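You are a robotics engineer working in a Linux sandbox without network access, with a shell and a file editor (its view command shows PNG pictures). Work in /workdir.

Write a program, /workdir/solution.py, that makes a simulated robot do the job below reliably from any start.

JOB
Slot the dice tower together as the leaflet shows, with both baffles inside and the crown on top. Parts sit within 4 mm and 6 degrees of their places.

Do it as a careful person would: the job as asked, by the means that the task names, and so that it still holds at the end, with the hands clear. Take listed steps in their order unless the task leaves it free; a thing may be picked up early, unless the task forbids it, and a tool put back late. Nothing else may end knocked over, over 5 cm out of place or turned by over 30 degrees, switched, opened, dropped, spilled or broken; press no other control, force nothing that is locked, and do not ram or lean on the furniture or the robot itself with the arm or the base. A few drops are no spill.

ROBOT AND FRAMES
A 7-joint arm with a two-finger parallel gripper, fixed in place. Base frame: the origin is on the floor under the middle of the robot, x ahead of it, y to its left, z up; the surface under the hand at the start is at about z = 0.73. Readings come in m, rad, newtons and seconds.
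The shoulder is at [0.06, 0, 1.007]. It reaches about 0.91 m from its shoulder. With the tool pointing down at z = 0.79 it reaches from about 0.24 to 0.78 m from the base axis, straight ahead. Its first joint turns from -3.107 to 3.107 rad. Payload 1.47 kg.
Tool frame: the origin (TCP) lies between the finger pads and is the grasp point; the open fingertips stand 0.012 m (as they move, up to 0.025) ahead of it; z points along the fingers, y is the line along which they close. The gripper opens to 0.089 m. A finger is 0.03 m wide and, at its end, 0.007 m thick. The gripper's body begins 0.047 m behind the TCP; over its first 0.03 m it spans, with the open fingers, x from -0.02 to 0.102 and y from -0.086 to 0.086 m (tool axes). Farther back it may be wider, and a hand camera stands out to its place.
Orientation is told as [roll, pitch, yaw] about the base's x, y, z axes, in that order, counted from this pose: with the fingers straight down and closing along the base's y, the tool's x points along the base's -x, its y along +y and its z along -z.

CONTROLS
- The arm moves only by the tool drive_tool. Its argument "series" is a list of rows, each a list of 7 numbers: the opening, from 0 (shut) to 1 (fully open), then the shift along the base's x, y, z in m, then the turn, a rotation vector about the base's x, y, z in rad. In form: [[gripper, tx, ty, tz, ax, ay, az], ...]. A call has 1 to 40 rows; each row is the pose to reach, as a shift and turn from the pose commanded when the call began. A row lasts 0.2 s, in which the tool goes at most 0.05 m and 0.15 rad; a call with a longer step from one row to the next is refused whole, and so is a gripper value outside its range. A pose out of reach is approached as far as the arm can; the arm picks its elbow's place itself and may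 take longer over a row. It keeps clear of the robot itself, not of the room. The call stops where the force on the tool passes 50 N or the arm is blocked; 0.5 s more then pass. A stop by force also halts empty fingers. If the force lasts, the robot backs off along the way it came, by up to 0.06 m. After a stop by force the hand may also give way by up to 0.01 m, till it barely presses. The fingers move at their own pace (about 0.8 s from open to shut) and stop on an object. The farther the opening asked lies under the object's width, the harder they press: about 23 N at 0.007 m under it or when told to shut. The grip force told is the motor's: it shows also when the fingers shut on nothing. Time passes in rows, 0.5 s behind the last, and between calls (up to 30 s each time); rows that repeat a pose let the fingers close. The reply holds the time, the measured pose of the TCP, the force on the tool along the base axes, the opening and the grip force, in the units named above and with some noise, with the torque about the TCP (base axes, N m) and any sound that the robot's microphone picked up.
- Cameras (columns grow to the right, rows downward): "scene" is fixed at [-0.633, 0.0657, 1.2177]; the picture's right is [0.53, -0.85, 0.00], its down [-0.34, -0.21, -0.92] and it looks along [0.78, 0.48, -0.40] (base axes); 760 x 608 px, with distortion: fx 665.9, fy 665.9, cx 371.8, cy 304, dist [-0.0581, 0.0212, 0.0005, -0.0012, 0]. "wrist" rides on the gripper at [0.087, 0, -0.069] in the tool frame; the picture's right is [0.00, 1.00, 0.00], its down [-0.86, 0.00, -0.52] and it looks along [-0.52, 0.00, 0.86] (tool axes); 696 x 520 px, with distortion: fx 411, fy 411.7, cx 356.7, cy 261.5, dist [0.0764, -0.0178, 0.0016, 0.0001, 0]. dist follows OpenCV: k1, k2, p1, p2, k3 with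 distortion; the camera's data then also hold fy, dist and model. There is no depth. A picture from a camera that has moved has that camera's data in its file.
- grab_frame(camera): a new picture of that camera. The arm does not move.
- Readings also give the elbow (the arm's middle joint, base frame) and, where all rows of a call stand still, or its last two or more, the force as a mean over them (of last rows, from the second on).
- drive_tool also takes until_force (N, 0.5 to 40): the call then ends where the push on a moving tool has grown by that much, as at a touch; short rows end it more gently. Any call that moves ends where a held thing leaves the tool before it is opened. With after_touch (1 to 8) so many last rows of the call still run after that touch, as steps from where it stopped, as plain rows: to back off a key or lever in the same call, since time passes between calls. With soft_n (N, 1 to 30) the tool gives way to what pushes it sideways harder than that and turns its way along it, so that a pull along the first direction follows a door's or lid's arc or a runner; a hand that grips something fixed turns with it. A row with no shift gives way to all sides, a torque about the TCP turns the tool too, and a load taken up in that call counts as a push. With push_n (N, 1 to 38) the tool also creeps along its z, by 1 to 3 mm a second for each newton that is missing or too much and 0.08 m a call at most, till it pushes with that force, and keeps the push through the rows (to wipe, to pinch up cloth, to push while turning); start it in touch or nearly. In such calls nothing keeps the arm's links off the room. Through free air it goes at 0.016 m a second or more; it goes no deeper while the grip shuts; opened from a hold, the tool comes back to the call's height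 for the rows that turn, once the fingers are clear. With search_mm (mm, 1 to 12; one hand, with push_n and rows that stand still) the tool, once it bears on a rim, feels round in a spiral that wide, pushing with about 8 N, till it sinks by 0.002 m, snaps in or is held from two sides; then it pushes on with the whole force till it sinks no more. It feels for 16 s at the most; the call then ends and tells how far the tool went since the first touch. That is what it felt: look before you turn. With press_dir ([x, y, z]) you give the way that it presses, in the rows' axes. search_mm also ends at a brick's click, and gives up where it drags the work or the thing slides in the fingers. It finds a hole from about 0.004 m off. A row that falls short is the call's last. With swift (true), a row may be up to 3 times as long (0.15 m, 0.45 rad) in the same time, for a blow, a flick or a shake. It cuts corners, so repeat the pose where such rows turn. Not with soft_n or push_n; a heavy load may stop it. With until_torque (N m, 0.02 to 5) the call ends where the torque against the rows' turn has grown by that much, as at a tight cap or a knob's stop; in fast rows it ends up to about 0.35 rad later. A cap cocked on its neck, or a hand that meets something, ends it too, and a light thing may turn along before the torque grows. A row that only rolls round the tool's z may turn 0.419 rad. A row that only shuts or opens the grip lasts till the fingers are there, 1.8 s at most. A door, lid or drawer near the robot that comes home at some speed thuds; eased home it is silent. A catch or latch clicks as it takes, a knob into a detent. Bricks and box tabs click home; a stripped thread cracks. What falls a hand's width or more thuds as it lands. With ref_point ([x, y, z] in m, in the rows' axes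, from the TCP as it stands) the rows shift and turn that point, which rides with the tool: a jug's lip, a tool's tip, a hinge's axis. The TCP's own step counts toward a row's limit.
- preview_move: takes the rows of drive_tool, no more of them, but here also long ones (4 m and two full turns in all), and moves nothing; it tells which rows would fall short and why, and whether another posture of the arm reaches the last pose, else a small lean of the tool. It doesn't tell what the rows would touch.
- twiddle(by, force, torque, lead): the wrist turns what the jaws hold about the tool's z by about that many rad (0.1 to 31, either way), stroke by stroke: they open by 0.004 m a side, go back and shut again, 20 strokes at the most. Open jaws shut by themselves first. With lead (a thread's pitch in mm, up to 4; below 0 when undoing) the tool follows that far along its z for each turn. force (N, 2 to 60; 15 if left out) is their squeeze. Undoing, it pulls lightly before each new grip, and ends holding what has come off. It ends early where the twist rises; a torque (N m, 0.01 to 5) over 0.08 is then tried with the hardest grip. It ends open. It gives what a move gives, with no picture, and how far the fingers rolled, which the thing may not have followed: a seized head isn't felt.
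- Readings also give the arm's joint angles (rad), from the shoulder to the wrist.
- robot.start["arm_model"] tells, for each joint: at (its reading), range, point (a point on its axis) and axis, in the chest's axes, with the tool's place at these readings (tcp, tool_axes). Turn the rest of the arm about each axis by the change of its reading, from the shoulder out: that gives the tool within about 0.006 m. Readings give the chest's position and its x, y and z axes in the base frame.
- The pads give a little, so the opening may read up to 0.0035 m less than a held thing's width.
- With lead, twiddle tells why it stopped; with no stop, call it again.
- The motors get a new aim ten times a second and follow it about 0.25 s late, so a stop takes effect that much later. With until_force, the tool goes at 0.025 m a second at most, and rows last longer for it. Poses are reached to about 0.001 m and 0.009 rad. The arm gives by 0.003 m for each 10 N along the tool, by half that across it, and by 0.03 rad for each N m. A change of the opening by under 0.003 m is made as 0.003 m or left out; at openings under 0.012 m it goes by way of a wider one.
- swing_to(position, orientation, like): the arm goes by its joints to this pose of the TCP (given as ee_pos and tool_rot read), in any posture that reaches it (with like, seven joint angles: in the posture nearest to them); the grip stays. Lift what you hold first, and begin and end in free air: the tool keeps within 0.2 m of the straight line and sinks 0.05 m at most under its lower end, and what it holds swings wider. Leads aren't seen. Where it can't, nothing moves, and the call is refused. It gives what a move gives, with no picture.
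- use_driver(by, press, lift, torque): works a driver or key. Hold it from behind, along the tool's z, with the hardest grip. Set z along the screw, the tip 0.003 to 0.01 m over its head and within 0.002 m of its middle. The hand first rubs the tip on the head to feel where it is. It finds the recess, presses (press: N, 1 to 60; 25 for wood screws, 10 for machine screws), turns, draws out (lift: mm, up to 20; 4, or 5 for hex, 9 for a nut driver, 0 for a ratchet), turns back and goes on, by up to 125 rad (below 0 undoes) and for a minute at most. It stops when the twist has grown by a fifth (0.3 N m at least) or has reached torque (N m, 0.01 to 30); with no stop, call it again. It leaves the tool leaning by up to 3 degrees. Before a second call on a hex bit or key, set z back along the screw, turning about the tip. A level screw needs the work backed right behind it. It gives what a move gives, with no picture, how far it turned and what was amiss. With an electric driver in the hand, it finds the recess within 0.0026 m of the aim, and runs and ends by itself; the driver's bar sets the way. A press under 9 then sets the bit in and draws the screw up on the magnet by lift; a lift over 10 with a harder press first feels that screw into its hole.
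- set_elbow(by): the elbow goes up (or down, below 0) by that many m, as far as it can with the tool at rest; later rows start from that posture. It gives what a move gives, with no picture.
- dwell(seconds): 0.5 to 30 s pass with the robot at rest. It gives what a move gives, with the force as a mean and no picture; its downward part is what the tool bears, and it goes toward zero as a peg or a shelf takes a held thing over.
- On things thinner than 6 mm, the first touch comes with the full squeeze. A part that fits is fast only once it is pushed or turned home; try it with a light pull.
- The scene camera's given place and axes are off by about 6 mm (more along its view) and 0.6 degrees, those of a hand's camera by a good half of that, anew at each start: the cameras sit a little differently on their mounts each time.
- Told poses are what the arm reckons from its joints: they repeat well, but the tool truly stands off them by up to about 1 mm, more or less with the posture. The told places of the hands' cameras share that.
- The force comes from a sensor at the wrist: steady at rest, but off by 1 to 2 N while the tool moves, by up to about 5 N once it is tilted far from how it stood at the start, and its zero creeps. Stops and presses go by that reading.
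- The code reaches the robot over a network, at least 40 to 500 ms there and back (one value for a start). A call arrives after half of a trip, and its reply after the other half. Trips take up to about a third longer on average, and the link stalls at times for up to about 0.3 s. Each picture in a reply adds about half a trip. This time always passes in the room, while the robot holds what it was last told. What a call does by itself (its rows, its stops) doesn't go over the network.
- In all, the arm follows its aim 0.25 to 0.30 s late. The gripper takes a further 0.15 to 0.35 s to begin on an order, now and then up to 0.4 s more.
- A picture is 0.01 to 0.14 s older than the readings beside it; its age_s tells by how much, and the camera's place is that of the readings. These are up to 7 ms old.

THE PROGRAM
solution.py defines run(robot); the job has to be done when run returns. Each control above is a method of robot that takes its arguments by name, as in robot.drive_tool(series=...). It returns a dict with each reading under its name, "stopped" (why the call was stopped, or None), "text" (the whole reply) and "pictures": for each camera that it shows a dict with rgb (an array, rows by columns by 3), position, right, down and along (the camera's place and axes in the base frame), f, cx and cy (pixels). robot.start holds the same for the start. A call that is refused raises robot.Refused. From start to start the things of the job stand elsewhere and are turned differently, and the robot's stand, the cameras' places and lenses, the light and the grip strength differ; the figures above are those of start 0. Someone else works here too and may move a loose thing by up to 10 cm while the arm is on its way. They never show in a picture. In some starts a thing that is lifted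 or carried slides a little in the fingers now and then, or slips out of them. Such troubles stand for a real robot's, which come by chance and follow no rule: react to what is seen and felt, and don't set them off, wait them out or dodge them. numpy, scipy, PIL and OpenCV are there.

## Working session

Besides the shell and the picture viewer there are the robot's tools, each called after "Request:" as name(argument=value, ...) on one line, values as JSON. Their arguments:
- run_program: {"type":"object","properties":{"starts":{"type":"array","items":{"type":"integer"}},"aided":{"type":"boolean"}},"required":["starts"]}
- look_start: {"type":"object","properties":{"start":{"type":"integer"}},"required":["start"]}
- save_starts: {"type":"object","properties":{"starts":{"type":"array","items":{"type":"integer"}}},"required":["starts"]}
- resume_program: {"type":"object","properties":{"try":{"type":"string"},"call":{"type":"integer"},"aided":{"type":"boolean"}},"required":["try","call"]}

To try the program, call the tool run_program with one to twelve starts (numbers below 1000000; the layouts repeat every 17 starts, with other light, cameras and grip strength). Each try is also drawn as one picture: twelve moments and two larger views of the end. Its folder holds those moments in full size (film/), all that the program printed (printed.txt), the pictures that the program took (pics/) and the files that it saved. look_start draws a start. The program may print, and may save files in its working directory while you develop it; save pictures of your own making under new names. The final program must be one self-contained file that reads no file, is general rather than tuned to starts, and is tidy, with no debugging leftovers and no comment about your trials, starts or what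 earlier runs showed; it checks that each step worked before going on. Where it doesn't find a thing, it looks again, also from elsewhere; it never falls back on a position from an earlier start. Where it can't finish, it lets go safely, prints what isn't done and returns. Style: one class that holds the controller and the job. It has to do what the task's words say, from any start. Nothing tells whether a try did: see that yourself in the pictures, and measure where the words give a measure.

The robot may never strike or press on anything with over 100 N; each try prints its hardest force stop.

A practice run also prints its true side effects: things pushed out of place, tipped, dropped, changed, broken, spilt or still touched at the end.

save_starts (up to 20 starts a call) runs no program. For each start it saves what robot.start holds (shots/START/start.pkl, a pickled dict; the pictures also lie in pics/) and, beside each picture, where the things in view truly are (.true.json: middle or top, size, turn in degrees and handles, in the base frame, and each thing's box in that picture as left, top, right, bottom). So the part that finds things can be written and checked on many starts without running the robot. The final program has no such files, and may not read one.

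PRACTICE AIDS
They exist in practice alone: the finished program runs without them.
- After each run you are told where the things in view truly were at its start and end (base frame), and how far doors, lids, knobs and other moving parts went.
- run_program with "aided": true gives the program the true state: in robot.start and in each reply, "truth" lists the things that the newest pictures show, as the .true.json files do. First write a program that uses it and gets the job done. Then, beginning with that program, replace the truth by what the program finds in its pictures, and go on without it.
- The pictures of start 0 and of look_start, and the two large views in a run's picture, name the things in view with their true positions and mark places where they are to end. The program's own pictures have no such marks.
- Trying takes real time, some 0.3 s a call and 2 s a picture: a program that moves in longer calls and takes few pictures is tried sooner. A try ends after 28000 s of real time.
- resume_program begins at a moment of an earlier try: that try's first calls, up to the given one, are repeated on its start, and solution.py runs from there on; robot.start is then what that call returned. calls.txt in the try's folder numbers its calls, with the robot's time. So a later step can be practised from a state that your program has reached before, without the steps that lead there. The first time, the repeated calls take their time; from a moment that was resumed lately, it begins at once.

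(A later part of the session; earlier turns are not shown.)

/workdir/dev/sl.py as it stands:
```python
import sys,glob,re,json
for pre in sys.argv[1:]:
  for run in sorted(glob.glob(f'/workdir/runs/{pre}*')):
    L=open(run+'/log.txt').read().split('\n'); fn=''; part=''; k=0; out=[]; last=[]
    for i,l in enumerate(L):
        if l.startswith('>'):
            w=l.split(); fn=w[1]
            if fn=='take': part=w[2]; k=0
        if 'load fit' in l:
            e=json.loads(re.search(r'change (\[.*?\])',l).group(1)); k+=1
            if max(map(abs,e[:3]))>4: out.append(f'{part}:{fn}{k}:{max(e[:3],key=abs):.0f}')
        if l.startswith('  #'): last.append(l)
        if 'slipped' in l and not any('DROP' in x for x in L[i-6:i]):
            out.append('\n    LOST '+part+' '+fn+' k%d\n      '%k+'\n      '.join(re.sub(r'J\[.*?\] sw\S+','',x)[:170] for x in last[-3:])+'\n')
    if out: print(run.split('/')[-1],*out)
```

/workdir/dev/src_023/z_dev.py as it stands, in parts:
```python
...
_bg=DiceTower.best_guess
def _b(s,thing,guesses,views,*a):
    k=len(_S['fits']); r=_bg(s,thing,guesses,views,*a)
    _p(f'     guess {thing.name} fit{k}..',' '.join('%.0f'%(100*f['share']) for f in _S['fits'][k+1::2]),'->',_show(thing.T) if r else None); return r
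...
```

```bash
cd /workdir/dev; sed -i 's/def _b(s,thing,guesses,views,\*a):/def _b(s,thing,guesses,views,*a,**kw):/; s/r=_bg(s,thing,guesses,views,\*a)/r=_bg(s,thing,guesses,views,*a,**kw)/' src/z_dev.py; ./mk.sh; cat src/d_job.py | sed -n 1,450p
```

```text
# ---------------------------------------------------------------- the job

class Setback(Exception):
    """A step didn't work; the job looks at how things stand and goes on from there."""


class DiceTower:
    def __init__(self, robot):
        self.robot = robot
        self.reply = robot.start
        self.commanded, self.opening = self.tool, 89.0
        self.held, self.grip = None, None
        self.mount = inv(self.tool) @ make_view(robot.start["pictures"]["wrist"]).told
        self.mount_error, self.scene_error = np.eye(4), np.eye(4)
        self.rack_colour, self.tower, self.setbacks = None, None, 0
        self.post = (shape(block(-28, 28, -28, 28, 0, POST_HEIGHT)), pose(*POST, TABLE))
        self.unknown = [(shape(block(-1500, 1500, -1500, 1500, 0, 270)), pose(z=TABLE)), self.post]
        self.leaflet = shape(block(-330, 330, 220, 450, 0, 130), block(-330, 330, 260, 450, 0, 260))
        self.board = self.thing("board", "board", board_shape(), None)
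        self.base = self.thing("base", "base", base_shape(), WALNUT, spans=(0, 65, 0), lift=50)
        top, wall, baffle = GROOVE_Z + WALL_HEIGHT, wall_shape(), baffle_shape()
        walls = [self.thing(f"{name} side wall", "wall", wall, BIRCH, spans=(0, 6, 0), lift=30,
                            home=pose(215 * side, 80, WALL_HEIGHT), stages=(62, 27, 0), slack=7,
                            seat=pose(TOWER_X, WALL_Y * side, top))
                 for name, side in (("first", -1), ("second", 1))]
        baffles = [self.thing(f"{name} baffle", "baffle", baffle, YELLOW, spans=(0, 6, 42), lift=30,
                              home=pose(215 * side, -102, 42, 90), stages=(78, 54, 0), slack=25,
                              seat=pose(TOWER_X + SLOT_ENDS[side][0], 0, GROOVE_Z + SLOT_ENDS[side][1],
                                        pitch=side * (90 - SLOPE)) @ pose(z=24, yaw=90))
                   for name, side in (("upper", -1), ("lower", 1))]
        panels = [self.thing(f"{name} end panel", "panel", panel_shape(height), colour, spans=(71.2, 6, 0), lift=30,
                             home=pose(215 * side, 10, height, 90), stages=(height + 12, height - 50, 44, 0),
                             slack=7,
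                             seat=pose(TOWER_X + 35 * side, 0, top, 90))
                  for name, colour, side, height in (("blue", BLUE, -1, 187), ("red", RED, 1, 135))]
        self.crown = self.thing("crown", "crown", crown_shape(), WALNUT, spans=(6, 6, 0), lift=45,
                                stages=(34, 21, 4.5), slack=3, seat=pose(TOWER_X, 0, top - 12))
        self.walls, self.plates = walls, walls + baffles + panels
        self.parts = self.plates + [self.crown]

    @staticmethod
    def thing(name, kind, form, colour, **more):
        """A thing at the pose T. Its spans are its widths between the fingers along its axes; its home is in
        the board's frame, its seat in the base's, and its stages are heights over the seat on the way in."""
        return SimpleNamespace(name=name, kind=kind, shape=form, colour=colour, T=None, placed=False, **more)

    @property
    def tool(self):
        return told_tool(self.reply)

    @property
    def width(self):
        return self.reply["width"] * 1e3

    @property
    def placed(self):
        return [part for part in self.parts if part.placed]

    def known(self, *without):
        return [t for t in (self.board, self.base, *self.parts) if t.T is not None and t not in (self.held, *without)]

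    def scenery(self, *without):
        """Shape and pose of everything that is known to stand about."""
        if self.board.T is None:
            return self.unknown
        return [(t.shape, t.T) for t in self.known(*without)] + [(self.leaflet, self.board.T), self.post]

    def outline(self, sag=0):
        """Points on the hand and on what it holds, in the tool's frame, and on where that may slide to."""
        points = hand_points(round(self.width))
        if self.held is None:
            return points
        load = carry(self.grip, skin(self.held.shape.boxes, 11))
        return np.vstack([points, load, load - sag * self.tool[2, :3]])

    # ---- moving

    def rows(self, tools):
        now = self.commanded
        turns = Rotation.from_matrix(tools[:, :3, :3] @ now[:3, :3].T).as_rotvec()
        return np.c_[np.full(len(tools), self.opening / 89), (tools[:, :3, 3] - now[:3, 3]) / 1e3, turns].tolist()

    def drive(self, tools, **limits):
        """Runs through the tool poses; tells whether it came to the last."""
        for part in np.array_split(tools, -(-len(tools) // 40)):
            self.reply = self.robot.drive_tool(series=self.rows(part), **limits)
            distance, angle = apart(self.tool, part[-1])
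            arrived = not self.reply["stopped"] and distance < 6 and angle < 2.5
            # The commanded pose is only known by reckoning, so it is kept drawn toward the measured one.
            trust = 0 if "push_n" in limits else arrived * (0.6 if distance < 2 else 0.75)
            self.commanded = self.tool @ nudge(step_of(inv(self.tool) @ part[-1]) * trust)
            self.check_load()
            if not arrived:
                return False
        return True

    def check_load(self):
        if self.held is not None and self.reply["stopped"]:
            self.reply = self.robot.dwell(seconds=1.0)
        if self.held is not None and abs(self.width - self.span(self.held, inv(self.grip))) > 3.8:
            lost, self.held = self.held, None
            raise Setback(f"the {lost.name} slipped out of the fingers")

    def glide(self, goal, speed=60.0, **limits):
        """A straight move at about that many mm a second."""
        tools = between(coordinates(self.tool), coordinates(goal), speed / 5, 4, eased=not limits)
        return self.drive(np.array([*tools, goal]), **limits)

    def travel(self, goal):
        """Goes to the tool pose by a way that keeps the hand and its load clear of everything."""
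        for attempt, (margin, sag) in enumerate(((22, 14), (16, 14), (16, 0), (12, 0), (8, 0))):
            way = find_way(self.tool, goal, self.outline(sag), self.scenery(), margin, attempt + 5 * self.setbacks)
            if way is None:
                continue
            shift, turn = (45, 8) if self.held is None else (30, 6)
            tools = np.vstack([between(a, b, shift, turn, eased=True) for a, b in zip(way, way[1:])])
            if not self.drive(np.array([*tools, goal])):
                raise Setback("the arm was held up on its way")
            return
        raise Setback("the arm found no way to a pose")

    def swing_elbow(self, out):
        """Goes to free air, and there swings the elbow out past the post or upright."""
        facing = np.clip(coordinates(self.tool)[3], 0, 170)
        self.travel(tools_at(np.array([[*(SHOULDER + [40, 560, 90]), facing, 0, 0]]))[0])
        like = [0.7, 0.5, 1.2, 1.2, -0.5, 1.7] if out else [1.5, 0.3, 0.0, 1.3, 0.0, 1.6]
        self.reply = self.robot.swing_to(position=list(self.reply["ee_pos"]), orientation=list(self.reply["tool_rot"]),
                                         like=[*like, self.reply["joint angles"][6]])
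        self.commanded = self.tool
        self.check_load()

    def place_elbow(self, tools):
        """Has the elbow out if the tool poses lie behind the post, and upright if they don't."""
        behind = max(heading(wrist_of(tool)) for tool in tools) > 103
        joints = self.reply["joint angles"]
        swung = joints[1] * np.sin(joints[2])
        if not ((joints[1] > 0 and swung > 0.35) if behind else abs(swung) < 0.25):
            self.swing_elbow(behind)

    def set_opening(self, opening):
        self.opening = opening
        self.drive(np.array([self.commanded] * 3))

    # ---- looking

    def snap(self):
        view = make_view(self.robot.grab_frame(camera="wrist")["pictures"]["wrist"])
        view.T, view.tool = view.told @ self.mount_error, view.told @ inv(self.mount)
        view.riders = [(shape(*finger_solids(self.width)), view.tool)]
        if self.held is not None:
            view.riders.append((self.held.shape, view.tool @ self.grip))
        return view

    def overview(self):
        view = make_view(self.robot.grab_frame(camera="scene")["pictures"]["scene"])
        view.T = self.scene_error @ view.told
        view.riders = [(shape(*hand_solids(self.width)), self.tool)]
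        return view

    def look(self, point, distance, bearing, elevation):
        """A picture of the point from about that side; bearing 0 is the robot's side."""
        toward = heading(SHOULDER - point) + bearing
        now, choices = coordinates(self.tool), []
        for aside, higher, farther in itertools.product((0, -15, 15, -35, 35, -70, 70), (0, 10, 22), (0, 50, 110, 180)):
            sight = pose(*point, toward + aside, -min(elevation + higher, 89)) @ pose(distance + farther, pitch=-90)
            for roll in range(0, 360, 15):
                tool = sight @ pose(yaw=roll) @ inv(self.mount)
                place = coordinates(tool)
                cost = norm(place[4:]) + 0.08 * abs(place[3] - now[3]) + abs(aside) + 1.5 * higher + farther / 4
                if reach_margin(tool) > 30 and norm(place[4:]) < 50 and heading(wrist_of(tool)) < 108:
                    choices.append((cost, tool))
        outline, scenery = self.outline(), self.scenery()
        for _, tool in sorted(choices, key=lambda choice: choice[0]):
            if arm_clearance(tool[None], outline, scenery)[0] > 28:
                if self.held is None and heading(wrist_of(tool)) > 103:
                    self.place_elbow([tool])
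                self.travel(tool)
                return self.snap()
        raise Setback("there is no place to look from")

    def refit(self, things, views, spread, frame=None, least=0.5):
        """Fits the things, as one, to the views; they keep their poses unless they are seen well."""
        result = fit([(t.shape, t.T) for t in things], things[0].T if frame is None else frame, views, spread,
                     self.scenery(*things))
        result.good = result.share > least and result.count > 40
        if result.good:
            for t in things:
                t.T = result.motion @ t.T
        return result

    def survey(self):
        """Looks over the board, calibrates the cameras there and finds everything that is on it."""
        if self.held is None:
            self.set_opening(89)
        centre = self.rough_board() if self.board.T is None else self.board.T[:3, 3]
        outward = heading(centre - SHOULDER) - 90
        # Each survey looks from other places than the one before.
        wider, turned = (1, 1.5, 0.7, 1.9)[self.setbacks % 4], (0, -15, 15)[self.setbacks % 3]
        views = [self.look(carry(pose(*centre, outward), np.array([x, y, 0]) * wider), distance, bearing + turned, rise)
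                 for x, y, distance, bearing, rise in ((110, 0, 400, 100, 72), (0, 0, 530, 0, 85),
                                                       (-50, -40, 420, 45, 58), (50, 40, 440, -45, 58),
                                                       (-110, 0, 400, -100, 72))]
        self.calibrate(views)
        if self.board.T is None or not self.refit([self.board], views, (2, 2, 2, 0.05, 0.05, 0.4), least=0.3).good:
            self.find_board(views, centre, outward)
        loose = [thing for thing in (self.base, self.crown) if not thing.placed and thing is not self.held]
        for thing in loose:
            self.locate(thing, views)
        views += [self.look(centre if thing.T is None else thing.T[:3, 3], 290, bearing + turned, 55)
                  for thing, bearing in ((self.base, -60), (self.crown, 180), (self.base, 60))]
        self.calibrate(views)
        self.refit([self.board], views, (2, 2, 2, 0.05, 0.05, 0.4), least=0.35)
        for thing in loose + [plate for plate in self.plates if not plate.placed and plate is not self.held]:
            locate = self.locate if thing in loose else self.locate_plate
            if not locate(thing, views) and not self.search(thing, views):
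                raise Setback(f"the {thing.name} wasn't found")
            thing.placed = thing is not self.base and self.seated(thing)
        things = [(t.shape, t.T) for t in self.known()]
        result = fit(things, self.board.T @ pose(z=60), [self.overview()], (12, 12, 12, 0.6, 0.6, 0.6), [self.post])
        self.scene_error = inv(result.motion) @ self.scene_error

    def calibrate(self, views):
        if self.held is None:
            self.mount_error = hand_eye(views)
        for view in views:
            view.T = view.told @ self.mount_error

    def rough_board(self):
        """The middle of the green felt, from both cameras."""
        views = [self.overview(), self.snap()]
        image, grid = top_view(views, np.r_[SHOULDER[:2], FELT], 1000, 10, lambda rgb: greenness(rgb).clip(0))
        return best_places(image, grid, lambda x, y: rectangle(x, y, 300, 180), 360, range(0, 180, 15), 1)[0][1][:3, 3]

    def find_board(self, views, centre, outward):
        """Finds the board; the plates are taken to stand on it as they did, at first in their racks."""
        before = self.board.T
        image, grid = top_view(views, centre, 520, 5, greenness)
        self.board.T = best_places(image, grid, board_pattern, 400, outward + np.arange(-88, 90, 2), 1)[0][1]
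        self.refit([self.board], views, (6, 6, 1, 0.05, 0.05, 1.5), least=0.2)
        if not self.refit([self.board], views, (2, 2, 1, 0.05, 0.05, 0.4), least=0.3).good:
            self.board.T = before
            raise Setback("the board wasn't found")
        for plate in self.plates:
            plate.T = self.board.T @ (plate.home if before is None or plate.T is None else inv(before) @ plate.T)
        self.refit([self.board, *self.plates], views, (2, 2, 1, 0.05, 0.05, 0.4), least=0.42)
        racks = carry(self.board.T, np.array([[[x, y, 16] for x in (-175, 175) for y in range(-140, 60, 10)]]))
        colours = np.vstack([sample(view.rgb, project(view, racks))[0][visible(view, racks[0], self.scenery())]
                             for view in views])
        self.rack_colour = np.median(colours, axis=0)

    def brownness(self, rgb):
        red = chroma(rgb)[0] - chroma(self.rack_colour)[0]
        return np.clip((red - 0.02) / 0.05, -1, 1) * (red < 0.3)

    def buried(self, thing, T):
        """How much of the thing would lie within other things at this pose, unless it stands in a slot."""
        if abs(T[2, 2]) > 0.98 and thing in self.plates or thing is self.base or thing.placed:
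            return 0.0
        body = carry(T, filling(thing.shape, 200)) + 2 * UP
        within = [inside(form.solids, carry(inv(P), body))
                  for form, P in self.scenery(thing) if form is not self.leaflet]
        return np.any([body[:, 2] < TABLE, *within], axis=0).mean()

    def best_guess(self, thing, guesses, views, spread, least, enough=200):
        """Gives the thing the guessed pose that fits the views best; tells whether any fits."""
        riders = self.placed if thing is self.base else []
        others, results = self.scenery(thing, *riders), [(least, None)]
        for guess in guesses:
            for _ in range(2):
                group = [(thing.shape, guess)] + [(part.shape, guess @ part.seat) for part in riders]
                result = fit(group, guess @ pose(*thing.shape.hull.mean(0)), views, spread, others)
                guess = result.motion @ guess
            results.append((result.share * min(result.count / enough, 1) - self.buried(thing, guess), guess))
        thing.T = max(results, key=lambda result: result[0])[1]
        for part in riders:
            part.T = None if thing.T is None else thing.T @ part.seat
        return thing.T is not None

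    def locate_plate(self, plate, views):
        """Finds a plate where it was last seen, with a closer look at that place if need be."""
        last, spread = plate.T, (1, 2, 1, 1, 0.4, 0.5)
        if last is None or self.best_guess(plate, [last], views, spread, 0.55, enough=120):
            return last is not None
        plate.T = last
        closer = [self.look(carry(last, plate.shape.hull.mean(0)), 330, bearing, 50) for bearing in (-50, 50)]
        return self.best_guess(plate, [last], views + closer, spread, 0.5)

    def locate(self, thing, views):
        """Finds the base or the crown wherever it stands upright."""
        guesses = [] if thing.T is None else [thing.T]
        pattern, level, turns, spread = ((base_pattern, 30, 360, (4, 4, 0.5, 0.05, 0.05, 2.5)) if thing is self.base
                                         else (crown_pattern, 20, 90, (3, 3, 3, 4, 4, 3)))
        others = self.scenery(thing, *self.placed) if thing is self.base else self.scenery(thing)
        image, grid = top_view(views, self.board.T[:3, 3] + UP * level, 420, 3, self.brownness, others)
        places = [T for score, T in best_places(image, grid, pattern, 150, range(0, turns, 4), 3) if score > 0.25]
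        guesses += [T @ pose(z=-level, yaw=turn) for T in places for turn in ((0,) if thing is self.base else (0, 90))]
        return (self.best_guess(thing, guesses, views, spread, 0.55)
                or self.best_guess(thing, guesses, views, (5, 5, 6, 5, 5, 3), 0.48))

    def search(self, thing, views):
        """Finds a thing by its colour, however it has fallen, and measures it from close by."""
        things, masks = [t for t in self.known(thing) if t is not self.board], []
        alike = [t for t in things if norm(np.subtract(t.colour, thing.colour)[:2]) < 0.27]
        for view in views:
            mask = likeness(cv2.GaussianBlur(view.rgb, None, 1.2), thing.colour, self.rack_colour)
            mask[silhouette(view, [(t.shape, t.T) for t in things] + view.riders) & (mask < 0)] = 0
            mask[silhouette(view, [(t.shape, t.T) for t in alike])] = 0
            masks.append(mask)
        guesses = [T for _, T in likely_poses(thing.shape, views, masks, self.board.T, 10)]
        return self.best_guess(thing, guesses, views, (3, 3, 3, 3, 3, 3), 0.4) and self.examine(thing, views)

    def examine(self, thing, views=()):
        """Measures a thing that lies or leans somewhere, and which way round it is."""
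        middle = thing.shape.hull.mean(0)
        views = [*views, *(self.look(carry(thing.T, middle), 250, bearing, 60) for bearing in (-70, 70))]
        turns = [pose(), pose(pitch=180), pose(roll=180), pose(yaw=90 if thing is self.crown else 180)]
        guesses = [thing.T @ pose(*middle) @ turn @ pose(*-middle) for turn in turns]
        return self.best_guess(thing, guesses, views, (2, 2, 2, 2, 2, 2), 0.5)

    def inspect_tower(self):
        """Measures the base and what stands in it; a part that isn't in its place is to be set anew."""
        placed = self.placed
        point = carry(self.base.T, np.array([TOWER_X, 0, 135] if placed else [-25, 0, 30]))
        side = np.sign(self.reply["joint angles"][6]) or 1
        views = [self.look(point, 290 if placed else 270, side * bearing, 48) for bearing in (40, 120)]
        if not self.refit([self.base], views, (3, 3, 0.7, 0.1, 0.1, 1.5), least=0.45).good:
            raise Setback("the base isn't where it was")
        for part in placed:
            part.T = self.base.T @ part.seat
        for part in placed:
            spread = (3, 3, 4, 3, 3, 1.5) if part is self.crown else (1.5, 3, 4, 1.2, 0.7, 0.7)
            seen = self.refit([part], views, spread)
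            if part.kind == placed[-1].kind and not (self.seated(part) and (seen.good or seen.count < 80)):
                part.placed = False
                raise Setback(f"the {part.name} isn't in its place")
        steps = [step_of(inv(self.base.T) @ wall.T @ inv(wall.seat)) for wall in self.walls if wall.placed]
        self.tower = self.base.T @ nudge(np.mean(steps, axis=0)) if len(steps) == 2 else self.base.T

    def offset(self, part):
        """Shift and turn of a part from its seat, whichever way round it is."""
        steps = [step_of(inv(self.base.T @ part.seat) @ part.T @ pose(yaw=turn)) for turn in (0, 180)]
        return min(steps, key=lambda step: norm(step[3:]))

    def seated(self, part):
        """Until the crown is on, the walls may lean in their grooves and take the other parts along."""
        step = self.offset(part)
        return abs(step[2]) < 3.2 and norm(step[:3]) < (3.8 if part is self.crown else 9) and norm(step[3:]) < 4

    # ---- choosing grips and places

    @staticmethod
    def span(thing, grasp):
        return thing.spans[np.abs(grasp[:3, 1]).argmax()]

    def gape(self, thing, grasp):
        span = self.span(thing, grasp)
        return 16 if span == 6 else min(89, round(span) + (20 if thing is self.base else 9))

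    @staticmethod
    def grips(thing):
        """Ways to hold the thing for setting it: (cost, the tool's pose in the thing's frame)."""
        if thing.kind == "base":
            return [(abs(lean), pointing_down(pose(-58, 0, 52, turn, lean)))
                    for turn in (0, 180) for lean in (0, 12, -12, 24, -24)]
        if thing.kind == "crown":
            return [(abs(lean), pointing_down(pose(yaw=side) @ pose(0, 49 if side % 180 else 46, 0, turn)
                                              @ pose(-lean / 3, 0, 9 + abs(lean) / 4, 0, lean) @ pose(z=26)))
                    for side in (0, 90, 180, 270) for turn in (0, 180) for lean in (0, 10, -10, 25, -25, 45, -45)]
        if thing.kind == "baffle":
            return [(5 * abs(x), pointing_down(pose(x, 0, 3, turn))) for turn in (0, 180) for x in (0, 6, -6)]
        return [(max(lean, -2 * lean) + 2 * higher, pointing_down(pose(0, 0, abs(lean) / 5 + higher - 24, turn, lean)))
                for turn in (0, 180) for lean in (0, 8, 16, 24, 32, -8, -20, -32) for higher in (0, 6, 11, 16)]

    def makeshift_grips(self, thing):
        """Ways to get hold of a fallen part: the crown from below, a plate at any edge or across two edges."""
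        middle = pose(*thing.shape.hull.mean(0))
        if thing is self.crown:
            return [(cost, middle @ pose(pitch=180) @ inv(middle) @ grasp) for cost, grasp in self.grips(thing)]
        half_x, _, half_z = np.ptp(thing.shape.hull, axis=0) / 2
        grips = []
        for side, turn, lean in itertools.product((0, 90, 180, 270), (0, 180), (0, 25, -25, 50, -50)):
            edge = half_z if side in (0, 180) else 35.6 if thing.kind == "panel" else min(half_x, 45)
            at = middle @ pose(pitch=side) @ pose(z=edge - 3, yaw=turn, pitch=lean)
            grips.append((abs(lean) / 2, pointing_down(at)))
        if thing.kind == "wall":  # It is wider than the fingers open.
            return grips
        baffle = thing.kind == "baffle"
        tip = fingertip(thing.spans[2 if baffle else 0])
        for face, turn, lean, along, deeper in itertools.product(
                (90, -90), (0, 180), (0, 15, -15, 30, -30, 45, -45), (0, 15, -15, -30), (0, 8)):
            at = middle @ (pose(along, roll=face) if baffle else pose(z=along, roll=face) @ pose(yaw=90))
            height = 15 * np.sin(np.radians(abs(lean))) - 2.6 - deeper
            grips.append((abs(lean) + abs(along) / 2 - deeper,
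                          pointing_down(at @ pose(z=height, yaw=turn, pitch=lean) @ pose(z=tip))))
        return grips

    def rests(self, part):
        """Where a fallen part can be put for a new grip: a plate in a rack or on the tower, the crown on its side."""
        middle = pose(*-part.shape.hull.mean(0))
        if part is self.crown:
            return [self.board.T @ pose(215 * rack, -30, 16 + half, yaw, roll=roll) @ pose(yaw=side) @ middle
                    for rack in (1, -1) for yaw in (0, 90, 180, 270) for roll in (90, -90)
                    for side, half in ((0, 49), (90, 52))]
        others, body = self.scenery(part, self.board), skin(part.shape.boxes)
        slots = [T for T in self.slots(part) if clearance(T[None], body, others)[0] > 5]
        if part.kind == "wall":
            return slots
        # A baffle bridges the walls with its length, a panel with its height; the edge to be gripped juts out.
        ahead, yaws = (pose(22), range(60, 121, 15)) if part.kind == "baffle" else (pose(y=-18), range(-40, 41, 20))
        return slots + [self.tower @ pose(TOWER_X, 0, GROOVE_Z + WALL_HEIGHT + 3, turn) @ ahead @ pose(yaw=yaw, roll=90)
                        @ pose(yaw=flip) @ middle for turn in (0, 180) for yaw in yaws for flip in (0, 180)]

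    def slots(self, plate):
        """The poses in which the plate can stand in either rack."""
        return [self.board.T @ pose(shift) @ plate.home @ pose(yaw=turn)
                for shift in (0, -2 * plate.home[0, 3]) for turn in (0, 180)]

    def racked(self, thing):
        return thing in self.plates and any(np.hypot(*apart(thing.T, T)) < 8 for T in self.slots(thing))

    def in_tower(self, part):
        return norm(self.offset(part)) < 45

    @staticmethod
    def ease(tools, opening, obstacles):
        """The lesser of the room about the hand and the reach to spare, up to 25; the fingertips need less."""
        tools, points = np.array(tools), hand_points(round(opening))
        reach, tips = reach_margin(tools).min(), points[:, 2] > fingertip(opening) - 14
        return reach if reach < 0 else min(25, reach, arm_clearance(tools, points[~tips], obstacles, 25).min(),
                                           6 * clearance(tools, points[tips], obstacles, 5).min())

    def way_out(self, thing, T):
        """The straight move that frees the thing from what it stands in or lies under, with least rubbing."""
        body, others = carry(T, filling(thing.shape, 300)), self.scenery(thing)
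        ways = [T[:3, 2], UP] + [side * T[:3, axis] + rise * UP
                                 for rise in (1, 0.2) for axis in (2, 0) for side in (1, -1)]
        lengths, choices = np.arange(5.0, 240, 5), []
        for way in (way / norm(way) for way in ways if way[2] > 0.1):
            moves = np.array([pose(*way * length) for length in lengths])
            free = (lengths >= thing.lift) & (clearance(moves, body, others) > 8)
            last = free.argmax() if free.any() else len(free) - 1
            swept = (body + moves[:last + 1, None, :3, 3]).reshape(-1, 3)
            rubbing = sum(inside(form.solids, carry(inv(P), swept)).sum() for form, P in others)
            choices.append((rubbing + lengths[last] / 5 + 4 * len(choices), moves[last]))
            if rubbing == 0 and way[2] > 0.9:
                break
        return min(choices, key=lambda choice: choice[0])[1]
```

```bash
cd /workdir/dev; sed -n 451,880p src/d_job.py
```

```text
    def choose_grip(self, thing, T, grips, routes, fitted=()):
        """The plan that is easiest for taking the thing at T and bringing it along a route, if there is one."""
        there = self.scenery(thing, *fitted)
        here = there if any(np.hypot(*apart(T, route[-1])) < 50 for route in routes) else self.scenery(thing)
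        out, plans = np.eye(4) if thing.placed else self.way_out(thing, T), []
        for cost, grasp in grips:
            gape = self.gape(thing, grasp)
            taking = self.ease([T @ grasp @ pose(z=-back) for back in (0, 25, 60)] + [out @ T @ grasp], gape, here)
            for route in routes if taking > 3 else ():
                setting = self.ease([goal @ grasp for goal in route], gape, there)
                if setting > 3:
                    plans.append(SimpleNamespace(cost=cost + 250 / taking + 250 / setting, grasp=grasp, out=out,
                                                 route=route))
        return min(plans, key=lambda plan: plan.cost, default=None)

    def plan_setting(self, part, T):
        """A plan for setting the part in the tower. Only a wall can go in with a makeshift grip."""
        wall = part.kind == "wall"
        turns = (0,) if wall else (0, 180)
        routes = [[self.tower @ part.seat @ pose(z=up, yaw=turn) for up in part.stages] for turn in turns]
        plan = self.choose_grip(part, T, self.grips(part), routes, () if wall else (self.base, *self.placed))
        return plan or (self.choose_grip(part, T, self.makeshift_grips(part), routes) if wall else None)

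    def building_ease(self, T):
        """How easily the hand gets at the baffles' slots and the tower's top with the base there."""
        racked = [(part.shape, part.T) for part in self.plates if part.kind == "panel" and not part.placed]
        racked.append((self.leaflet, self.board.T))
        eases = []
        for part in self.parts:
            if not part.placed and part.kind != "wall":
                grasps = [grasp for cost, grasp in self.grips(part) if cost in (0, 16)]
                stages = (0, 40, 80) if part.kind == "baffle" else (part.stages[0] + 10,)
                ways = [np.array([T @ part.seat @ pose(z=up) @ grasp for up in stages]) for grasp in grasps]
                tools = max(ways, key=lambda way: reach_margin(way).min())
                eases.append(self.ease(tools, 18, racked) if part.kind == "baffle" else reach_margin(tools).min())
                # A stretched arm can't bend its elbow round the post.
                eases.append(3 * (118 - heading(wrist_of(tools[-1]))))
        return min(eases)

    def choose_site(self, crown):
        """A free place near the base at which the tower can be built, with the crown at that pose."""
        racks = shape(*self.board.shape.solids[1:])
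        obstacles = self.scenery(self.base, self.board, self.crown) + [(racks, self.board.T), (self.crown.shape, crown)]
        obstacles = [(form, pose(z=50) @ T) for form, T in obstacles]
        footprint, sites = skin([[(-112, -56, 10), (112, 56, 34)]]), []
        for x, y, turn, skew in itertools.product(range(-30, 31, 15), range(-110, 71, 15), (0, 180), (0, -14, 14)):
            T = self.board.T @ pose(x, y, 0, turn + skew)
            free = clearance((pose(z=50) @ T)[None], footprint, obstacles)[0]
            if free > 10:
                distance, angle = apart(self.base.T, T)
                gap = norm((T @ self.crown.seat)[:2, 3] - crown[:2, 3])
                merit = min(self.building_ease(T), 20) + min(free, 20) / 3 + min(gap, 160) / 15
                sites.append((merit - distance / 25 - angle / 30, T))
        return max(sites, key=lambda site: site[0], default=(0, self.base.T))[1]

    # ---- taking and setting

    def approach(self, thing, grasp):
        """Brings the open fingers to a little before the grasp, and measures the thing from there."""
        self.set_opening(self.gape(thing, grasp))
        self.travel(thing.T @ grasp @ pose(z=-65))
        spread = (2, 2, 1, 1.5, 1.5, 1.5) if thing is self.crown else (1, 1.5, 0.5, 0.5, 0.1, 0.7)
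        seen = self.refit([thing], [self.snap()], spread, least=0.4)
        if not seen.good and seen.count > 40:
            raise Setback(f"the {thing.name} isn't where it was")
        self.glide(thing.T @ grasp @ pose(z=-58))

    def seize(self, thing, grasp):
        if self.glide(thing.T @ grasp @ pose(z=-7), 25, until_force=5):
            self.glide(thing.T @ grasp, 8, until_force=5)
        if apart(self.tool, thing.T @ grasp)[0] < 4:
            self.set_opening(0)
        if self.opening > 0 or abs(self.width - self.span(thing, grasp)) > 3.8:
            raise Setback(f"the fingers didn't get the {thing.name}")
        self.held, self.grip = thing, inv(grasp)

    def take(self, thing, plan):
        """Lifts the thing; if it stood upright and slides far in the fingers, grips it afresh."""
        self.place_elbow([thing.T @ plan.grasp] + [goal @ plan.grasp for goal in plan.route])
        self.approach(thing, plan.grasp)
        racked = self.racked(thing)
        for attempt in range(4):
            self.seize(thing, plan.grasp)
            self.glide(plan.out @ self.tool, 30)
            self.measure_load(self.snap())
            slide, tilt = apart(plan.grasp, inv(self.grip))
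            firm = slide < (12 if thing.kind in ("wall", "panel") else 6) and tilt < 3
            if firm or attempt == 3 or thing.T[2, 2] < 0.99:
                return
            if racked and (inv(thing.T) @ self.tool @ self.grip)[2, 3] > 15:
                thing.T, racked = thing.T @ pose(y=8, z=16), False
                self.glide(thing.T @ pose(z=8) @ inv(self.grip), 20)
            self.set_down(thing.T)

    def measure_load(self, view):
        """Measures how the held thing sits in the fingers; it may have turned or slid down between them."""
        load, down = self.held, -view.tool[2, :3]
        frame = view.tool @ pose(z=12, pitch=np.degrees(np.arctan2(down[0], down[2])))
        view.riders, overview, scenery = view.riders[:1], self.overview(), self.scenery()
        expected, results = view.tool @ self.grip, []
        pads = carry(view.tool @ pose(z=fingertip(self.width)), skin([[(-15, 0, -39), (15, 0, -2)]], 2))
        for slide in range(0, 36, 5):
            T = pose(*frame[:3, 2] * slide) @ expected
            result = fit([(load.shape, T)], frame, [view, overview], (0.4, 0.5, 2, 1, 2, 0.5), scenery)
            T = result.motion @ T
            if slide == 0 or inside(load.shape.solids, carry(inv(T), pads)).any():
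                results.append((result.share - 0.03 * min(apart(T, expected)[0], 4), T))
        merit, T = max(results, key=lambda result: result[0])
        if merit > 0.3:
            T = fit([(load.shape, T)], frame, [view], (0.3, 0.4, 0.5, 0.4, 0.4, 0.4), scenery).motion @ T
            self.grip = inv(view.tool) @ T
        view.riders.append((load.shape, view.tool @ self.grip))

    def set_down(self, T):
        self.glide(pose(z=5) @ T @ inv(self.grip), 25, until_force=8)
        self.glide(pose(z=-0.5) @ T @ inv(self.grip), 8, until_force=8)
        self.let_go()

    def let_go(self):
        thing, self.held = self.held, None
        thing.T = self.tool @ self.grip
        self.set_opening(self.gape(thing, inv(self.grip)))

    def back_off(self):
        """Draws the open fingers off what they held: along that thing if they point about along it."""
        axis = self.grip[:3, 2]
        self.glide(self.tool @ pose(*65 * (axis if axis[2] < -0.8 else -UP)), 40)

    def shift(self, thing, plan):
        """Carries the thing to where the plan's route ends and leaves it there."""
        self.take(thing, plan)
        try:
            self.travel(plan.route[0] @ inv(self.grip))
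        except Setback:
            self.put_back()
            raise
        self.measure_load(self.snap())
        self.set_down(plan.route[-1])
        self.back_off()

    def site_base(self):
        """Moves the base to where the tower can be built, unless it stands at such a place."""
        present = self.building_ease(self.base.T) if self.base.T[2, 2] > 0.9998 else -np.inf
        if present > 12:
            return
        site = self.choose_site(self.crown.T)
        if self.building_ease(site) < 10:
            site = self.make_room(site)
        if self.building_ease(site) > present + 3:
            plan = self.choose_grip(self.base, self.base.T, self.grips(self.base), [[pose(z=50) @ site, site]])
            if plan is None:
                raise Setback("the base can't be taken")
            self.shift(self.base, plan)

    def make_room(self, site):
        """Moves the crown to the board's near edge if that frees a better site; tells the site to use."""
        crown, body = self.crown, skin(self.crown.shape.boxes)
        for x in (0, 45, -45, 85, -85):
            spot = self.board.T @ pose(x, -126)
            if clearance((pose(z=15) @ spot)[None], body, self.scenery(crown, self.board))[0] > 12:
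                better = self.choose_site(spot)
                routes = [[pose(z=45) @ T, T] for T in (spot @ pose(yaw=turn) for turn in (0, 90, 180, 270))]
                plan = self.choose_grip(crown, crown.T, self.grips(crown), routes)
                if plan and self.building_ease(better) > self.building_ease(site) + 4:
                    self.shift(crown, plan)
                    return better
                break
        return site

    def retrieve(self, part):
        """Lays a fallen part where it can be gripped for setting."""
        routes = [[pose(z=35) @ T, T] for T in self.rests(part) if self.plan_setting(part, T)]
        grips = self.makeshift_grips(part)
        plan = self.get_at(part, lambda T: self.choose_grip(part, T, grips, routes))
        self.shift(part, plan)
        if not self.examine(part):
            raise Setback(f"the {part.name} didn't stay where it was put")

    def get_at(self, part, planner):
        """The planner's plan for the part; a baffle or panel that has none is first drawn out of where it lies."""
        plan = planner(part.T)
        if plan is None and part.kind in ("baffle", "panel") and not self.racked(part) and not self.in_tower(part):
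            self.drag(part, *self.choose_drag(part, planner))
            plan = planner(part.T)
        if plan is None:
            raise Setback(f"the {part.name} can't be taken where it lies")
        return plan

    def touches(self, part):
        """Poses in which the shut fingertips bear on the part over its middle: (lean, the tool's pose)."""
        ray = carry(part.T, part.shape.hull.mean(0)) + np.outer(np.arange(120), UP)
        top, scenery = ray[inside(part.shape.solids, carry(inv(part.T), ray))][-1], self.scenery(part)
        for yaw, (pitch, roll) in itertools.product(range(0, 360, 20), DRAG_LEANS):
            tool = pointing_down(pose(*top, yaw, pitch, roll))
            tool = tool @ pose(*np.sign(tool[2, :2].round(3)) * [15, 7], -fingertip(0))
            if self.ease([tool, tool @ pose(z=-50)], 0, scenery) > 3:
                yield np.hypot(pitch, roll), tool

    def choose_drag(self, part, planner):
        """A touch and a level move that bring the part to where it has a plan, or else toward the open."""
        touches, scenery, choices = list(self.touches(part)), self.scenery(part), []
        middle, lodged = carry(part.T, part.shape.hull.mean(0)), self.buried(part, part.T)
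        to_board = inv(self.board.T)
        limits = np.maximum(np.abs(carry(to_board, middle)[:2]), (280, 160))
        for length, bearing in itertools.product((30, 60, 100), range(0, 360, 30)):
            way = pose(yaw=bearing + 13 * self.setbacks)[:3, 0] * length
            moves = [pose(*way * share) for share in (0.25, 0.5, 0.75, 1)]
            if (np.abs(carry(to_board, middle + way)[:2]) > limits).any():
                continue
            eases = [self.ease([move @ tool for move in moves[1::2]], 0, scenery) for _, tool in touches]
            ways = [(lean + 250 / ease, tool) for ease, (lean, tool) in zip(eases, touches) if ease > 3]
            if ways:
                cost, tool = min(ways, key=lambda way: way[0])
                rubbing = [max(self.buried(part, move @ part.T) - lodged, 0) for move in moves]
                plan = planner(moves[-1] @ part.T) if rubbing[-1] == 0 else None
                free = room((middle + way + 60 * UP)[None, None], scenery, 90)[0]
                cost += (plan.cost + length / 4 if plan else 500 - 2 * free - length / 2) + 400 * sum(rubbing)
                choices.append((cost, tool, moves[-1]))
        if not choices:
            raise Setback(f"the {part.name} can't be drawn out of where it lies")
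        return min(choices, key=lambda choice: choice[0])[1:]

    def drag(self, part, touch, move):
        """Draws the part along under the shut fingertips; one that stands on edge tips over."""
        self.place_elbow([touch, move @ touch])
        self.set_opening(0)
        self.travel(touch @ pose(z=-50))
        self.glide(pose(z=5) @ touch, 20, until_force=4)
        self.glide(pose(z=-6) @ touch, 8, until_force=4)
        self.glide(move @ self.tool, 15, push_n=6, press_dir=[0, 0, -1])
        self.glide(pose(z=20) @ self.tool, 30)
        part.T = move @ part.T
        if not self.examine(part):
            raise Setback(f"the {part.name} has tipped or turned")

    def align(self, part):
        """Measures the held part and the tower in one picture; tells whether the tower is where it was."""
        view = self.snap()
        self.measure_load(view)
        standing = [self.base] if part.kind == "wall" else self.placed
        seen = self.refit(standing, [view], (1.2, 1.2, 0.6, 0.1, 0.1, 0.4), self.tower @ part.seat, 0.38)
        if seen.good:
            self.tower = seen.motion @ self.tower
            if self.base not in standing:
                self.base.T = seen.motion @ self.base.T
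        return seen.share > 0.3 or seen.count < 60

    def hook(self, part, side):
        """Poses over the seat that ease a wall into its groove with one corner first, or that catch one wall
        with the crown and draw it toward the other."""
        if part.kind == "wall":
            foot = pose(z=-WALL_HEIGHT)
            return [foot @ pose(side * x, 0, z, pitch=side * tilt) @ inv(foot)
                    for x, z, tilt in ((-3.5, 27, 4), (-3.5, 18, 4), (2, 18, 4), (2, 12, 0))]
        splay = max(apart(self.walls[0].T, self.walls[1].T)[0] / 2 - WALL_Y, 0)
        return [pose(0, side * y, z, roll=side * tilt)
                for y, z, tilt in ((-splay - 3, 21, 5), (-splay - 3, 11.5, 5), (splay + 2, 11.5, 5), (splay + 2, 6, 0))]

    def way_in(self, part, stage, following, aside):
        """The tool's poses from one of the part's stages to the next."""
        seat = self.tower @ part.seat
        ways = [[pose(z=stage), pose(z=max(following, stage - 30))]]
        if part.kind in ("wall", "crown") and following == part.stages[-1]:
            ways = [self.hook(part, side) for side in (1, -1)]
        if part.kind == "panel" and stage == part.stages[1]:
            # A panel keeps a little away from the baffles' ends while it passes them.
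            seat = self.tower @ pose(2 * np.sign(part.seat[0, 3] - TOWER_X)) @ part.seat
        # The crown draws the walls upright over the base.
        end = self.base.T @ part.seat if part is self.crown and following == part.stages[-1] else seat
        ways = [np.array([seat @ pose(*aside) @ T for T in way] + [end @ pose(z=following)]) @ inv(self.grip)
                for way in ways]
        return max(ways, key=lambda way: reach_margin(way).min())

    def feel_along(self, part, way, home):
        """Moves the part through the tool poses, stopping at a touch; tells whether it got through."""
        for goal in way[:-1]:
            self.glide(goal, 6, until_force=7)
            if apart(self.tool, goal)[0] > 3:
                return False
        self.glide(way[-1], 15, until_force=7)
        aim = way[-1] @ self.grip
        if home and part is self.crown:
            self.measure_load(self.snap())
        distance, angle = apart(self.tool @ self.grip, aim)
        return distance < (part.slack if home else 3) and angle < 3

    def insert(self, part):
        """Slides the held part home, stage by stage; where it catches, tries a little to the side."""
        for stage, following in zip(part.stages, part.stages[1:]):
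            for aside in ((0, 0), (0, 0), (0, 1.4), (0, -1.4), (1.5, 0), (-1.5, 0), (3, 0), (-3, 0)):
                if not self.align(part) and stage == part.stages[0]:
                    raise Setback("the tower isn't where it was")
                start, *way = self.way_in(part, stage, following, aside)
                self.glide(start, 20)
                if self.feel_along(part, way, following == part.stages[-1]):
                    break
                self.glide(start, 20, until_force=10)
            else:
                self.glide(self.tower @ part.seat @ pose(z=part.stages[0] + 8) @ inv(self.grip), 25, until_force=10)
                raise Setback(f"the {part.name} doesn't go in")

    def fetch(self, part):
        """Takes the part with a grip in which it can be set."""
        if part.kind == "wall":
            taken = [np.sign(wall.seat[1, 3]) for wall in self.walls if wall.placed]
            far = np.sign((self.base.T[:3, 3] - SHOULDER) @ self.base.T[:3, 1])
            part.seat[1, 3] = WALL_Y * (-taken[0] if taken else far)
        # Of two like parts, the one nearer to where it goes in is taken.
        entry = self.tower @ part.seat @ pose(z=200)
        alike = [other for other in self.parts if other.shape is part.shape and not other.placed]
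        twin = min(alike, key=lambda other: apart(other.T, entry)[0])
        part.T, twin.T = twin.T, part.T
        plan = self.plan_setting(part, part.T)
        if plan is None:
            self.retrieve(part)
            plan = self.plan_setting(part, part.T)
        if plan is None:
            raise Setback(f"the {part.name} can't be taken and set within reach")
        part.seat = inv(self.tower) @ plan.route[-1] @ pose(z=-part.stages[-1])
        self.take(part, plan)

    def set_part(self, part):
        if self.held is part:
            self.place_elbow([self.tower @ part.seat @ pose(z=part.stages[0]) @ inv(self.grip)])
        else:
            self.fetch(part)
        self.travel(self.tower @ part.seat @ pose(z=part.stages[0] + 8) @ inv(self.grip))
        self.insert(part)
        self.let_go()
        part.placed = True
        self.back_off()
        if part.kind == "baffle":
            self.push_home(part)

    def push_home(self, baffle):
        """Pushes the baffle that was just let go to the ends of its slots, with the shut fingertips."""
        start, touch = self.tool, inv(self.grip)
        touch[:3, 3] = 0, 0, fingertip(0) - 1.5
        self.set_opening(0)
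        self.glide(self.tower @ baffle.seat @ touch, 12, until_force=6)
        self.glide(start, 40)

    def straighten(self, wall):
        """Pinches a leaning wall at its top and stands it upright."""
        seat = self.base.T @ wall.seat
        plan = self.choose_grip(wall, wall.T, self.grips(wall), [[seat]])
        if plan is not None:
            self.place_elbow([seat @ plan.grasp])
            self.approach(wall, plan.grasp)
            self.seize(wall, plan.grasp)
            self.glide(seat @ pose(y=-0.3 * np.sign(wall.seat[1, 3])) @ plan.grasp, 8, until_force=7)
            self.let_go()
            self.back_off()

    def put_back(self):
        """Leaves what the hand holds where it was taken."""
        if self.held is not None:
            with contextlib.suppress(Setback):
                self.travel(pose(z=25) @ self.held.T @ inv(self.grip))
        if self.held is not None:
            self.set_down(self.held.T)
            self.back_off()

    def regroup(self):
        """After a setback, frees the hand and brings the arm into the open."""
        if self.held is not next((part for part in self.parts if not part.placed), None):
            self.put_back()
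        if self.held is None:
            self.set_opening(min(self.width + 10, 89))
            if self.ease([self.tool @ pose(z=-50)], self.width, self.scenery()) > 3:
                self.glide(self.tool @ pose(z=-50), 40)
        self.swing_elbow(False)

    def assemble(self):
        self.survey()
        if not self.placed and self.held is None:
            self.site_base()
        for part in self.parts:
            if not part.placed:
                self.inspect_tower()
                leaning = [wall for wall in self.walls if wall.placed and abs(self.offset(wall)[1]) > 3]
                if leaning and self.held is None:
                    for wall in leaning:
                        self.straighten(wall)
                    self.inspect_tower()
                self.set_part(part)
        self.inspect_tower()

    def faults(self):
        """What the last inspection shows to be out of tolerance."""
        for part in self.parts:
            middle = pose(*part.shape.hull.mean(0))
            step = step_of(inv(middle) @ nudge(self.offset(part)) @ middle)
            if norm(step[:3]) > 4 or norm(step[3:]) > 6:
                yield f"the {part.name} is {norm(step[:3]):.0f} mm and {norm(step[3:]):.0f} degrees off its place"

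    def build(self):
        """Assembles the tower, going on afresh after each setback; tells what isn't done."""
        troubles = []
        for self.setbacks in range(MOST_SETBACKS):
            try:
                if self.setbacks:
                    self.regroup()
                self.assemble()
                return list(self.faults())
            except (Setback, self.robot.Refused) as setback:
                print("Setback:", setback)
                troubles.append(str(setback))
                if troubles[-5:] == troubles[-1:] * 5:
                    break
        with contextlib.suppress(Setback, self.robot.Refused):
            self.put_back()
            self.regroup()
        missing = [f"the {part.name} isn't set" for part in self.parts if not part.placed]
        return missing or ["the tower couldn't be checked"]

    def run(self):
        faults = self.build()
        print("Not done: " + "; ".join(faults) if faults else "The dice tower is complete.")


def run(robot):
    DiceTower(robot).run()
```

Request:
run_program(starts=[58])

```text
start 58: the program ran to its end; ended at 822 s after 325 calls; force stops 0; side effects: none; picture: runs/024_start58/film.png
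truly, at the start (base frame, m): dice tower base middle [0.076, 0.615, 0.772], turned 0.0 degrees; slotted side wall middle [-0.138, 0.642, 0.844], turned 0.0 degrees; slotted side wall middle [0.292, 0.638, 0.844], turned 0.0 degrees; yellow baffle middle [-0.14, 0.46, 0.76], turned 0.0 degrees; yellow baffle middle [0.29, 0.456, 0.76], turned 0.0 degrees; blue end panel middle [-0.139, 0.572, 0.832], turned 0.0 degrees; red end panel middle [0.291, 0.568, 0.806], turned 0.0 degrees; tower crown middle [0.121, 0.473, 0.755], turned -42.0 degrees; green felt board middle [0.076, 0.56, 0.742], turned 0.0 degrees
truly, at the end (base frame, m): dice tower base middle [0.092, 0.599, 0.772], turned 166.0 degrees; slotted side wall middle [0.135, 0.547, 0.856], turned 166.0 degrees; slotted side wall middle [0.155, 0.623, 0.856], turned 166.0 degrees; yellow baffle middle [0.133, 0.588, 0.839], turned 166.0 degrees; yellow baffle middle [0.156, 0.582, 0.887], turned 166.0 degrees; blue end panel middle [0.178, 0.576, 0.867], turned 166.0 degrees; red end panel middle [0.111, 0.593, 0.893], turned 165.0 degrees; tower crown middle [0.145, 0.585, 0.964], turned 166.0 degrees; green felt board middle [0.076, 0.56, 0.742], turned 0.0 degrees; blue card deck middle [0.458, 0.68, 0.739], turned 4.0 degrees; red mailer left inner wall middle [0.477, 0.502, 0.731], turned to 0.0 degrees (shut 90.0, open 0.0); dice tower leaflet middle [0.014, 0.879, 0.863], turned -5.0 degrees; red mailer left wall top middle [0.513, 0.502, 0.731], turned to 0.0 degrees (shut 90.0, open 0.0); red mailer left back ear middle [0.562, 0.594, 0.731], turned to 0.0 degrees (shut 90.0, open 0.0); red mailer left outer wall middle [0.551, 0.502, 0.731], turned to -0.0 degrees (shut 90.0, open 0.0)
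truly, parts that move: red mailer left inner wall turns from 90 (shut) to 0 (open) degrees: 0 at the start, 0 to 0 on the way, 0 at the end; red mailer left wall top turns from 90 (shut) to 0 (open) degrees: 0 at the start, 0 to 0 on the way, 0 at the end; red mailer left outer wall turns from 90 (shut) to 0 (open) degrees: -0 at the start, -0 to -0 on the way, -0 at the end; red mailer left front ear turns from 90 (shut) to 0 (open) degrees: -0 at the start, -0 to -0 on the way, -0 at the end; red mailer left back ear turns from 90 (shut) to 0 (open) degrees: 0 at the start, 0 to 0 on the way, 0 at the end; red mailer left lid wing turns from 90 (shut) to 0 (open) degrees: 0 at the start, 0 to 0 on the way, 0 at the end; red mailer front wall turns from 90 (shut) to 0 (open) degrees: 0 at the start, 0 to 0 on the way, 0 at the end
The dice tower is complete.
cpu 95 calls 325 pics 98
```

View /workdir/runs/024_start58/film.png

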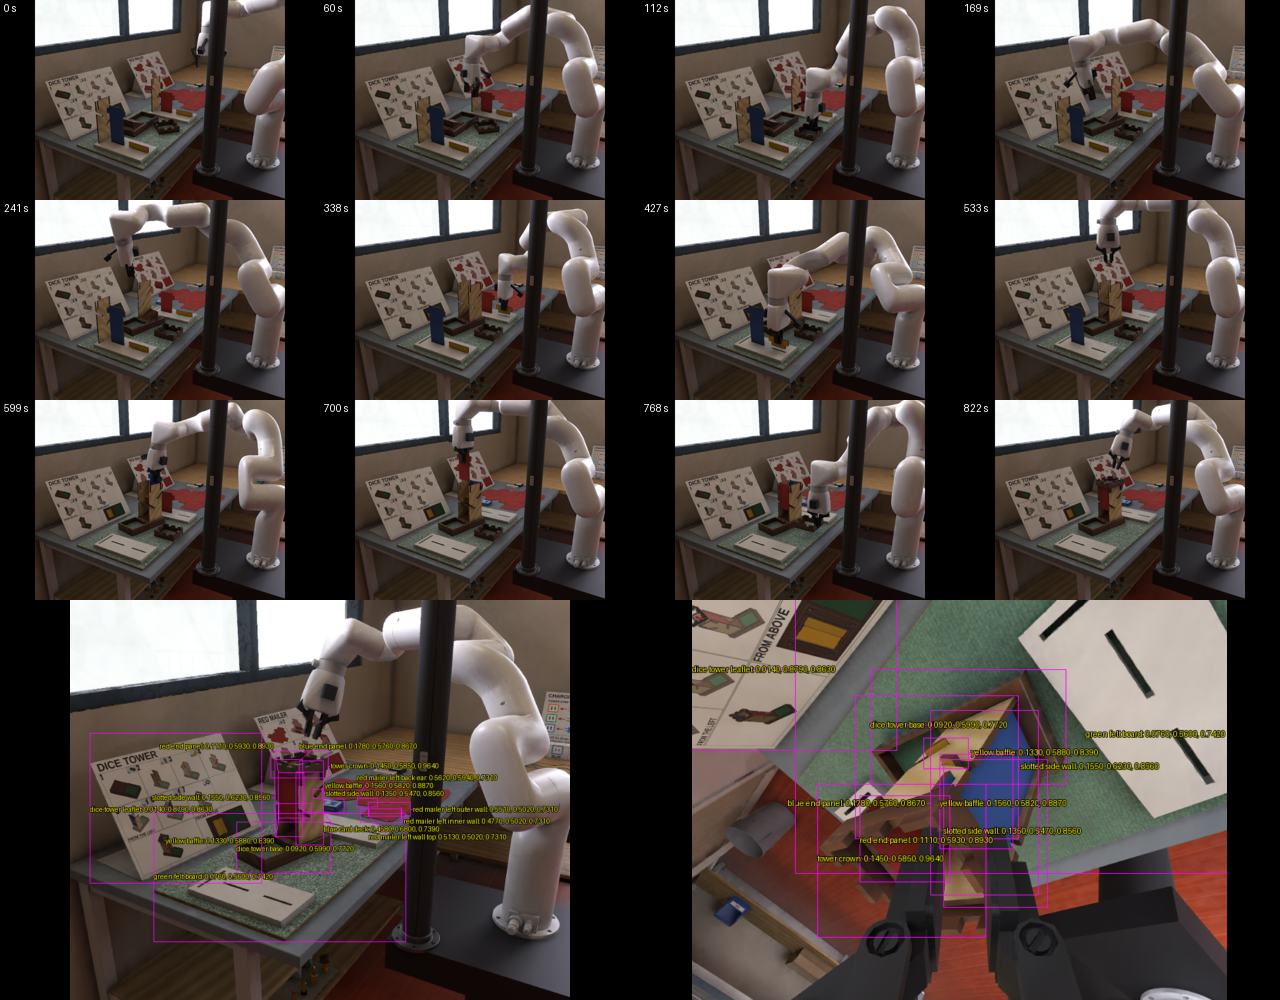

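```bash
cd /workdir/dev; python3 br.py 024; python3 sl.py 024; grep -n "^>" ../runs/024_start58/log.txt | head -20; cat br.py
```

```text
024_start58 SURVEY SET_DOWN SET_DOWN |firsid |secsid stop[-4] |uppbaf |lowbaf slide(-0,-11,2°) off:first[0.4,-4.5,-0.8] STRAIGHTENfirsid |bluend off:first[0.4,-5.5,-0.8] STRAIGHTENfirsid |redend |cro END 7 max 1.7 t822
024_start58 lower:align2:-11
1:> survey cpu 0
34:> site_base cpu 29
35:> take crown cpu 32
50:> set_down cpu 34
55:> let_go cpu 34
58:> take base cpu 35
74:> set_down cpu 39
79:> let_go cpu 39
82:> inspect_tower cpu 39
89:> set_part first side wall cpu 39
90:> take first side wall cpu 39
105:> insert first side wall cpu 42
106:> align first side wall cpu 42
114:> align first side wall cpu 42
126:> let_go cpu 43
129:> inspect_tower cpu 43
138:> set_part second side wall cpu 44
139:> take second side wall cpu 44
156:> insert second side wall cpu 46
157:> align second side wall cpu 46
# brief of runs: br.py RUNPREFIX...
import sys,glob,re,json
for pre in sys.argv[1:]:
  for run in sorted(glob.glob(f'/workdir/runs/{pre}*')):
    try: L=open(run+'/log.txt').read().split('\n')
    except Exception: print(run,'no log'); continue
    out=[run.split('/')[-1]]; fn=''; state=[]
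    for l in L:
        if l.startswith('>'):
            w=l.split(); fn=w[1]; name=''.join(x[:3] for x in w[2:-2][:2])
            if fn=='set_part': out.append('|'+name)
            elif fn in('set_down','straighten','survey','search','retrieve','put_back','drag'): out.append(fn.upper()+name)
            if fn=='inspect_tower': state=[]
        elif 'load fit' in l:
            e=json.loads(re.search(r'change (\[.*?\])',l).group(1)); sh=l.split('..')[1].split('change')[0].split()
            if max(map(abs,e[:3]))>2.5 or max(map(abs,e[3:]))>2: out.append('slide(%.0f,%.0f,%.0f°)'%(e[0],e[2],max(e[3:],key=abs)))
            if max(map(int,sh[:-1] or sh))<55: out.append('lowshare%d'%max(map(int,sh[:-1] or sh)))
        elif 'NOT ARRIVED' in l:
            e=json.loads(l[l.index('['):]); out.append('stop[%.0f]'%max(e[:3],key=abs))
        elif 'SETBACK' in l: out.append('!!'+l[11:]+'!!')
        elif 'Error' in l or 'Failure' in l and 'raise' not in l: out.append('!!!'+l[:90])
        elif l.startswith('DROP'): out.append(l)
        elif 'REFUSED' in l: out.append(l[:80])
        elif re.match(r'    fit\d+ ',l):
            sh=float(re.search(r'share ([\d.]+)',l).group(1)); n=int(re.search(r' n (\d+)',l).group(1))
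            if sh<0.5 and n>40: out.append('weak:'+' '.join(l.split()[:3])+'=%.2f'%sh)
        elif re.match(r'      (first|second|upper|lower|blue|red|crown)',l) and fn=='inspect_tower':
            e=json.loads(l[l.index('['):])
            if abs(e[2])<100:
                state.append(max(map(abs,e[:3])))
                if state[-1]>2.5: out.append('off:'+l.split()[0]+str(e[:3]).replace(' ',''))
    t=[l for l in L if l.startswith('  #')]
    print(' '.join(out),'END',len(state),'max %.1f'%max(state or [0]),t[-1].split()[1] if t else '')
```

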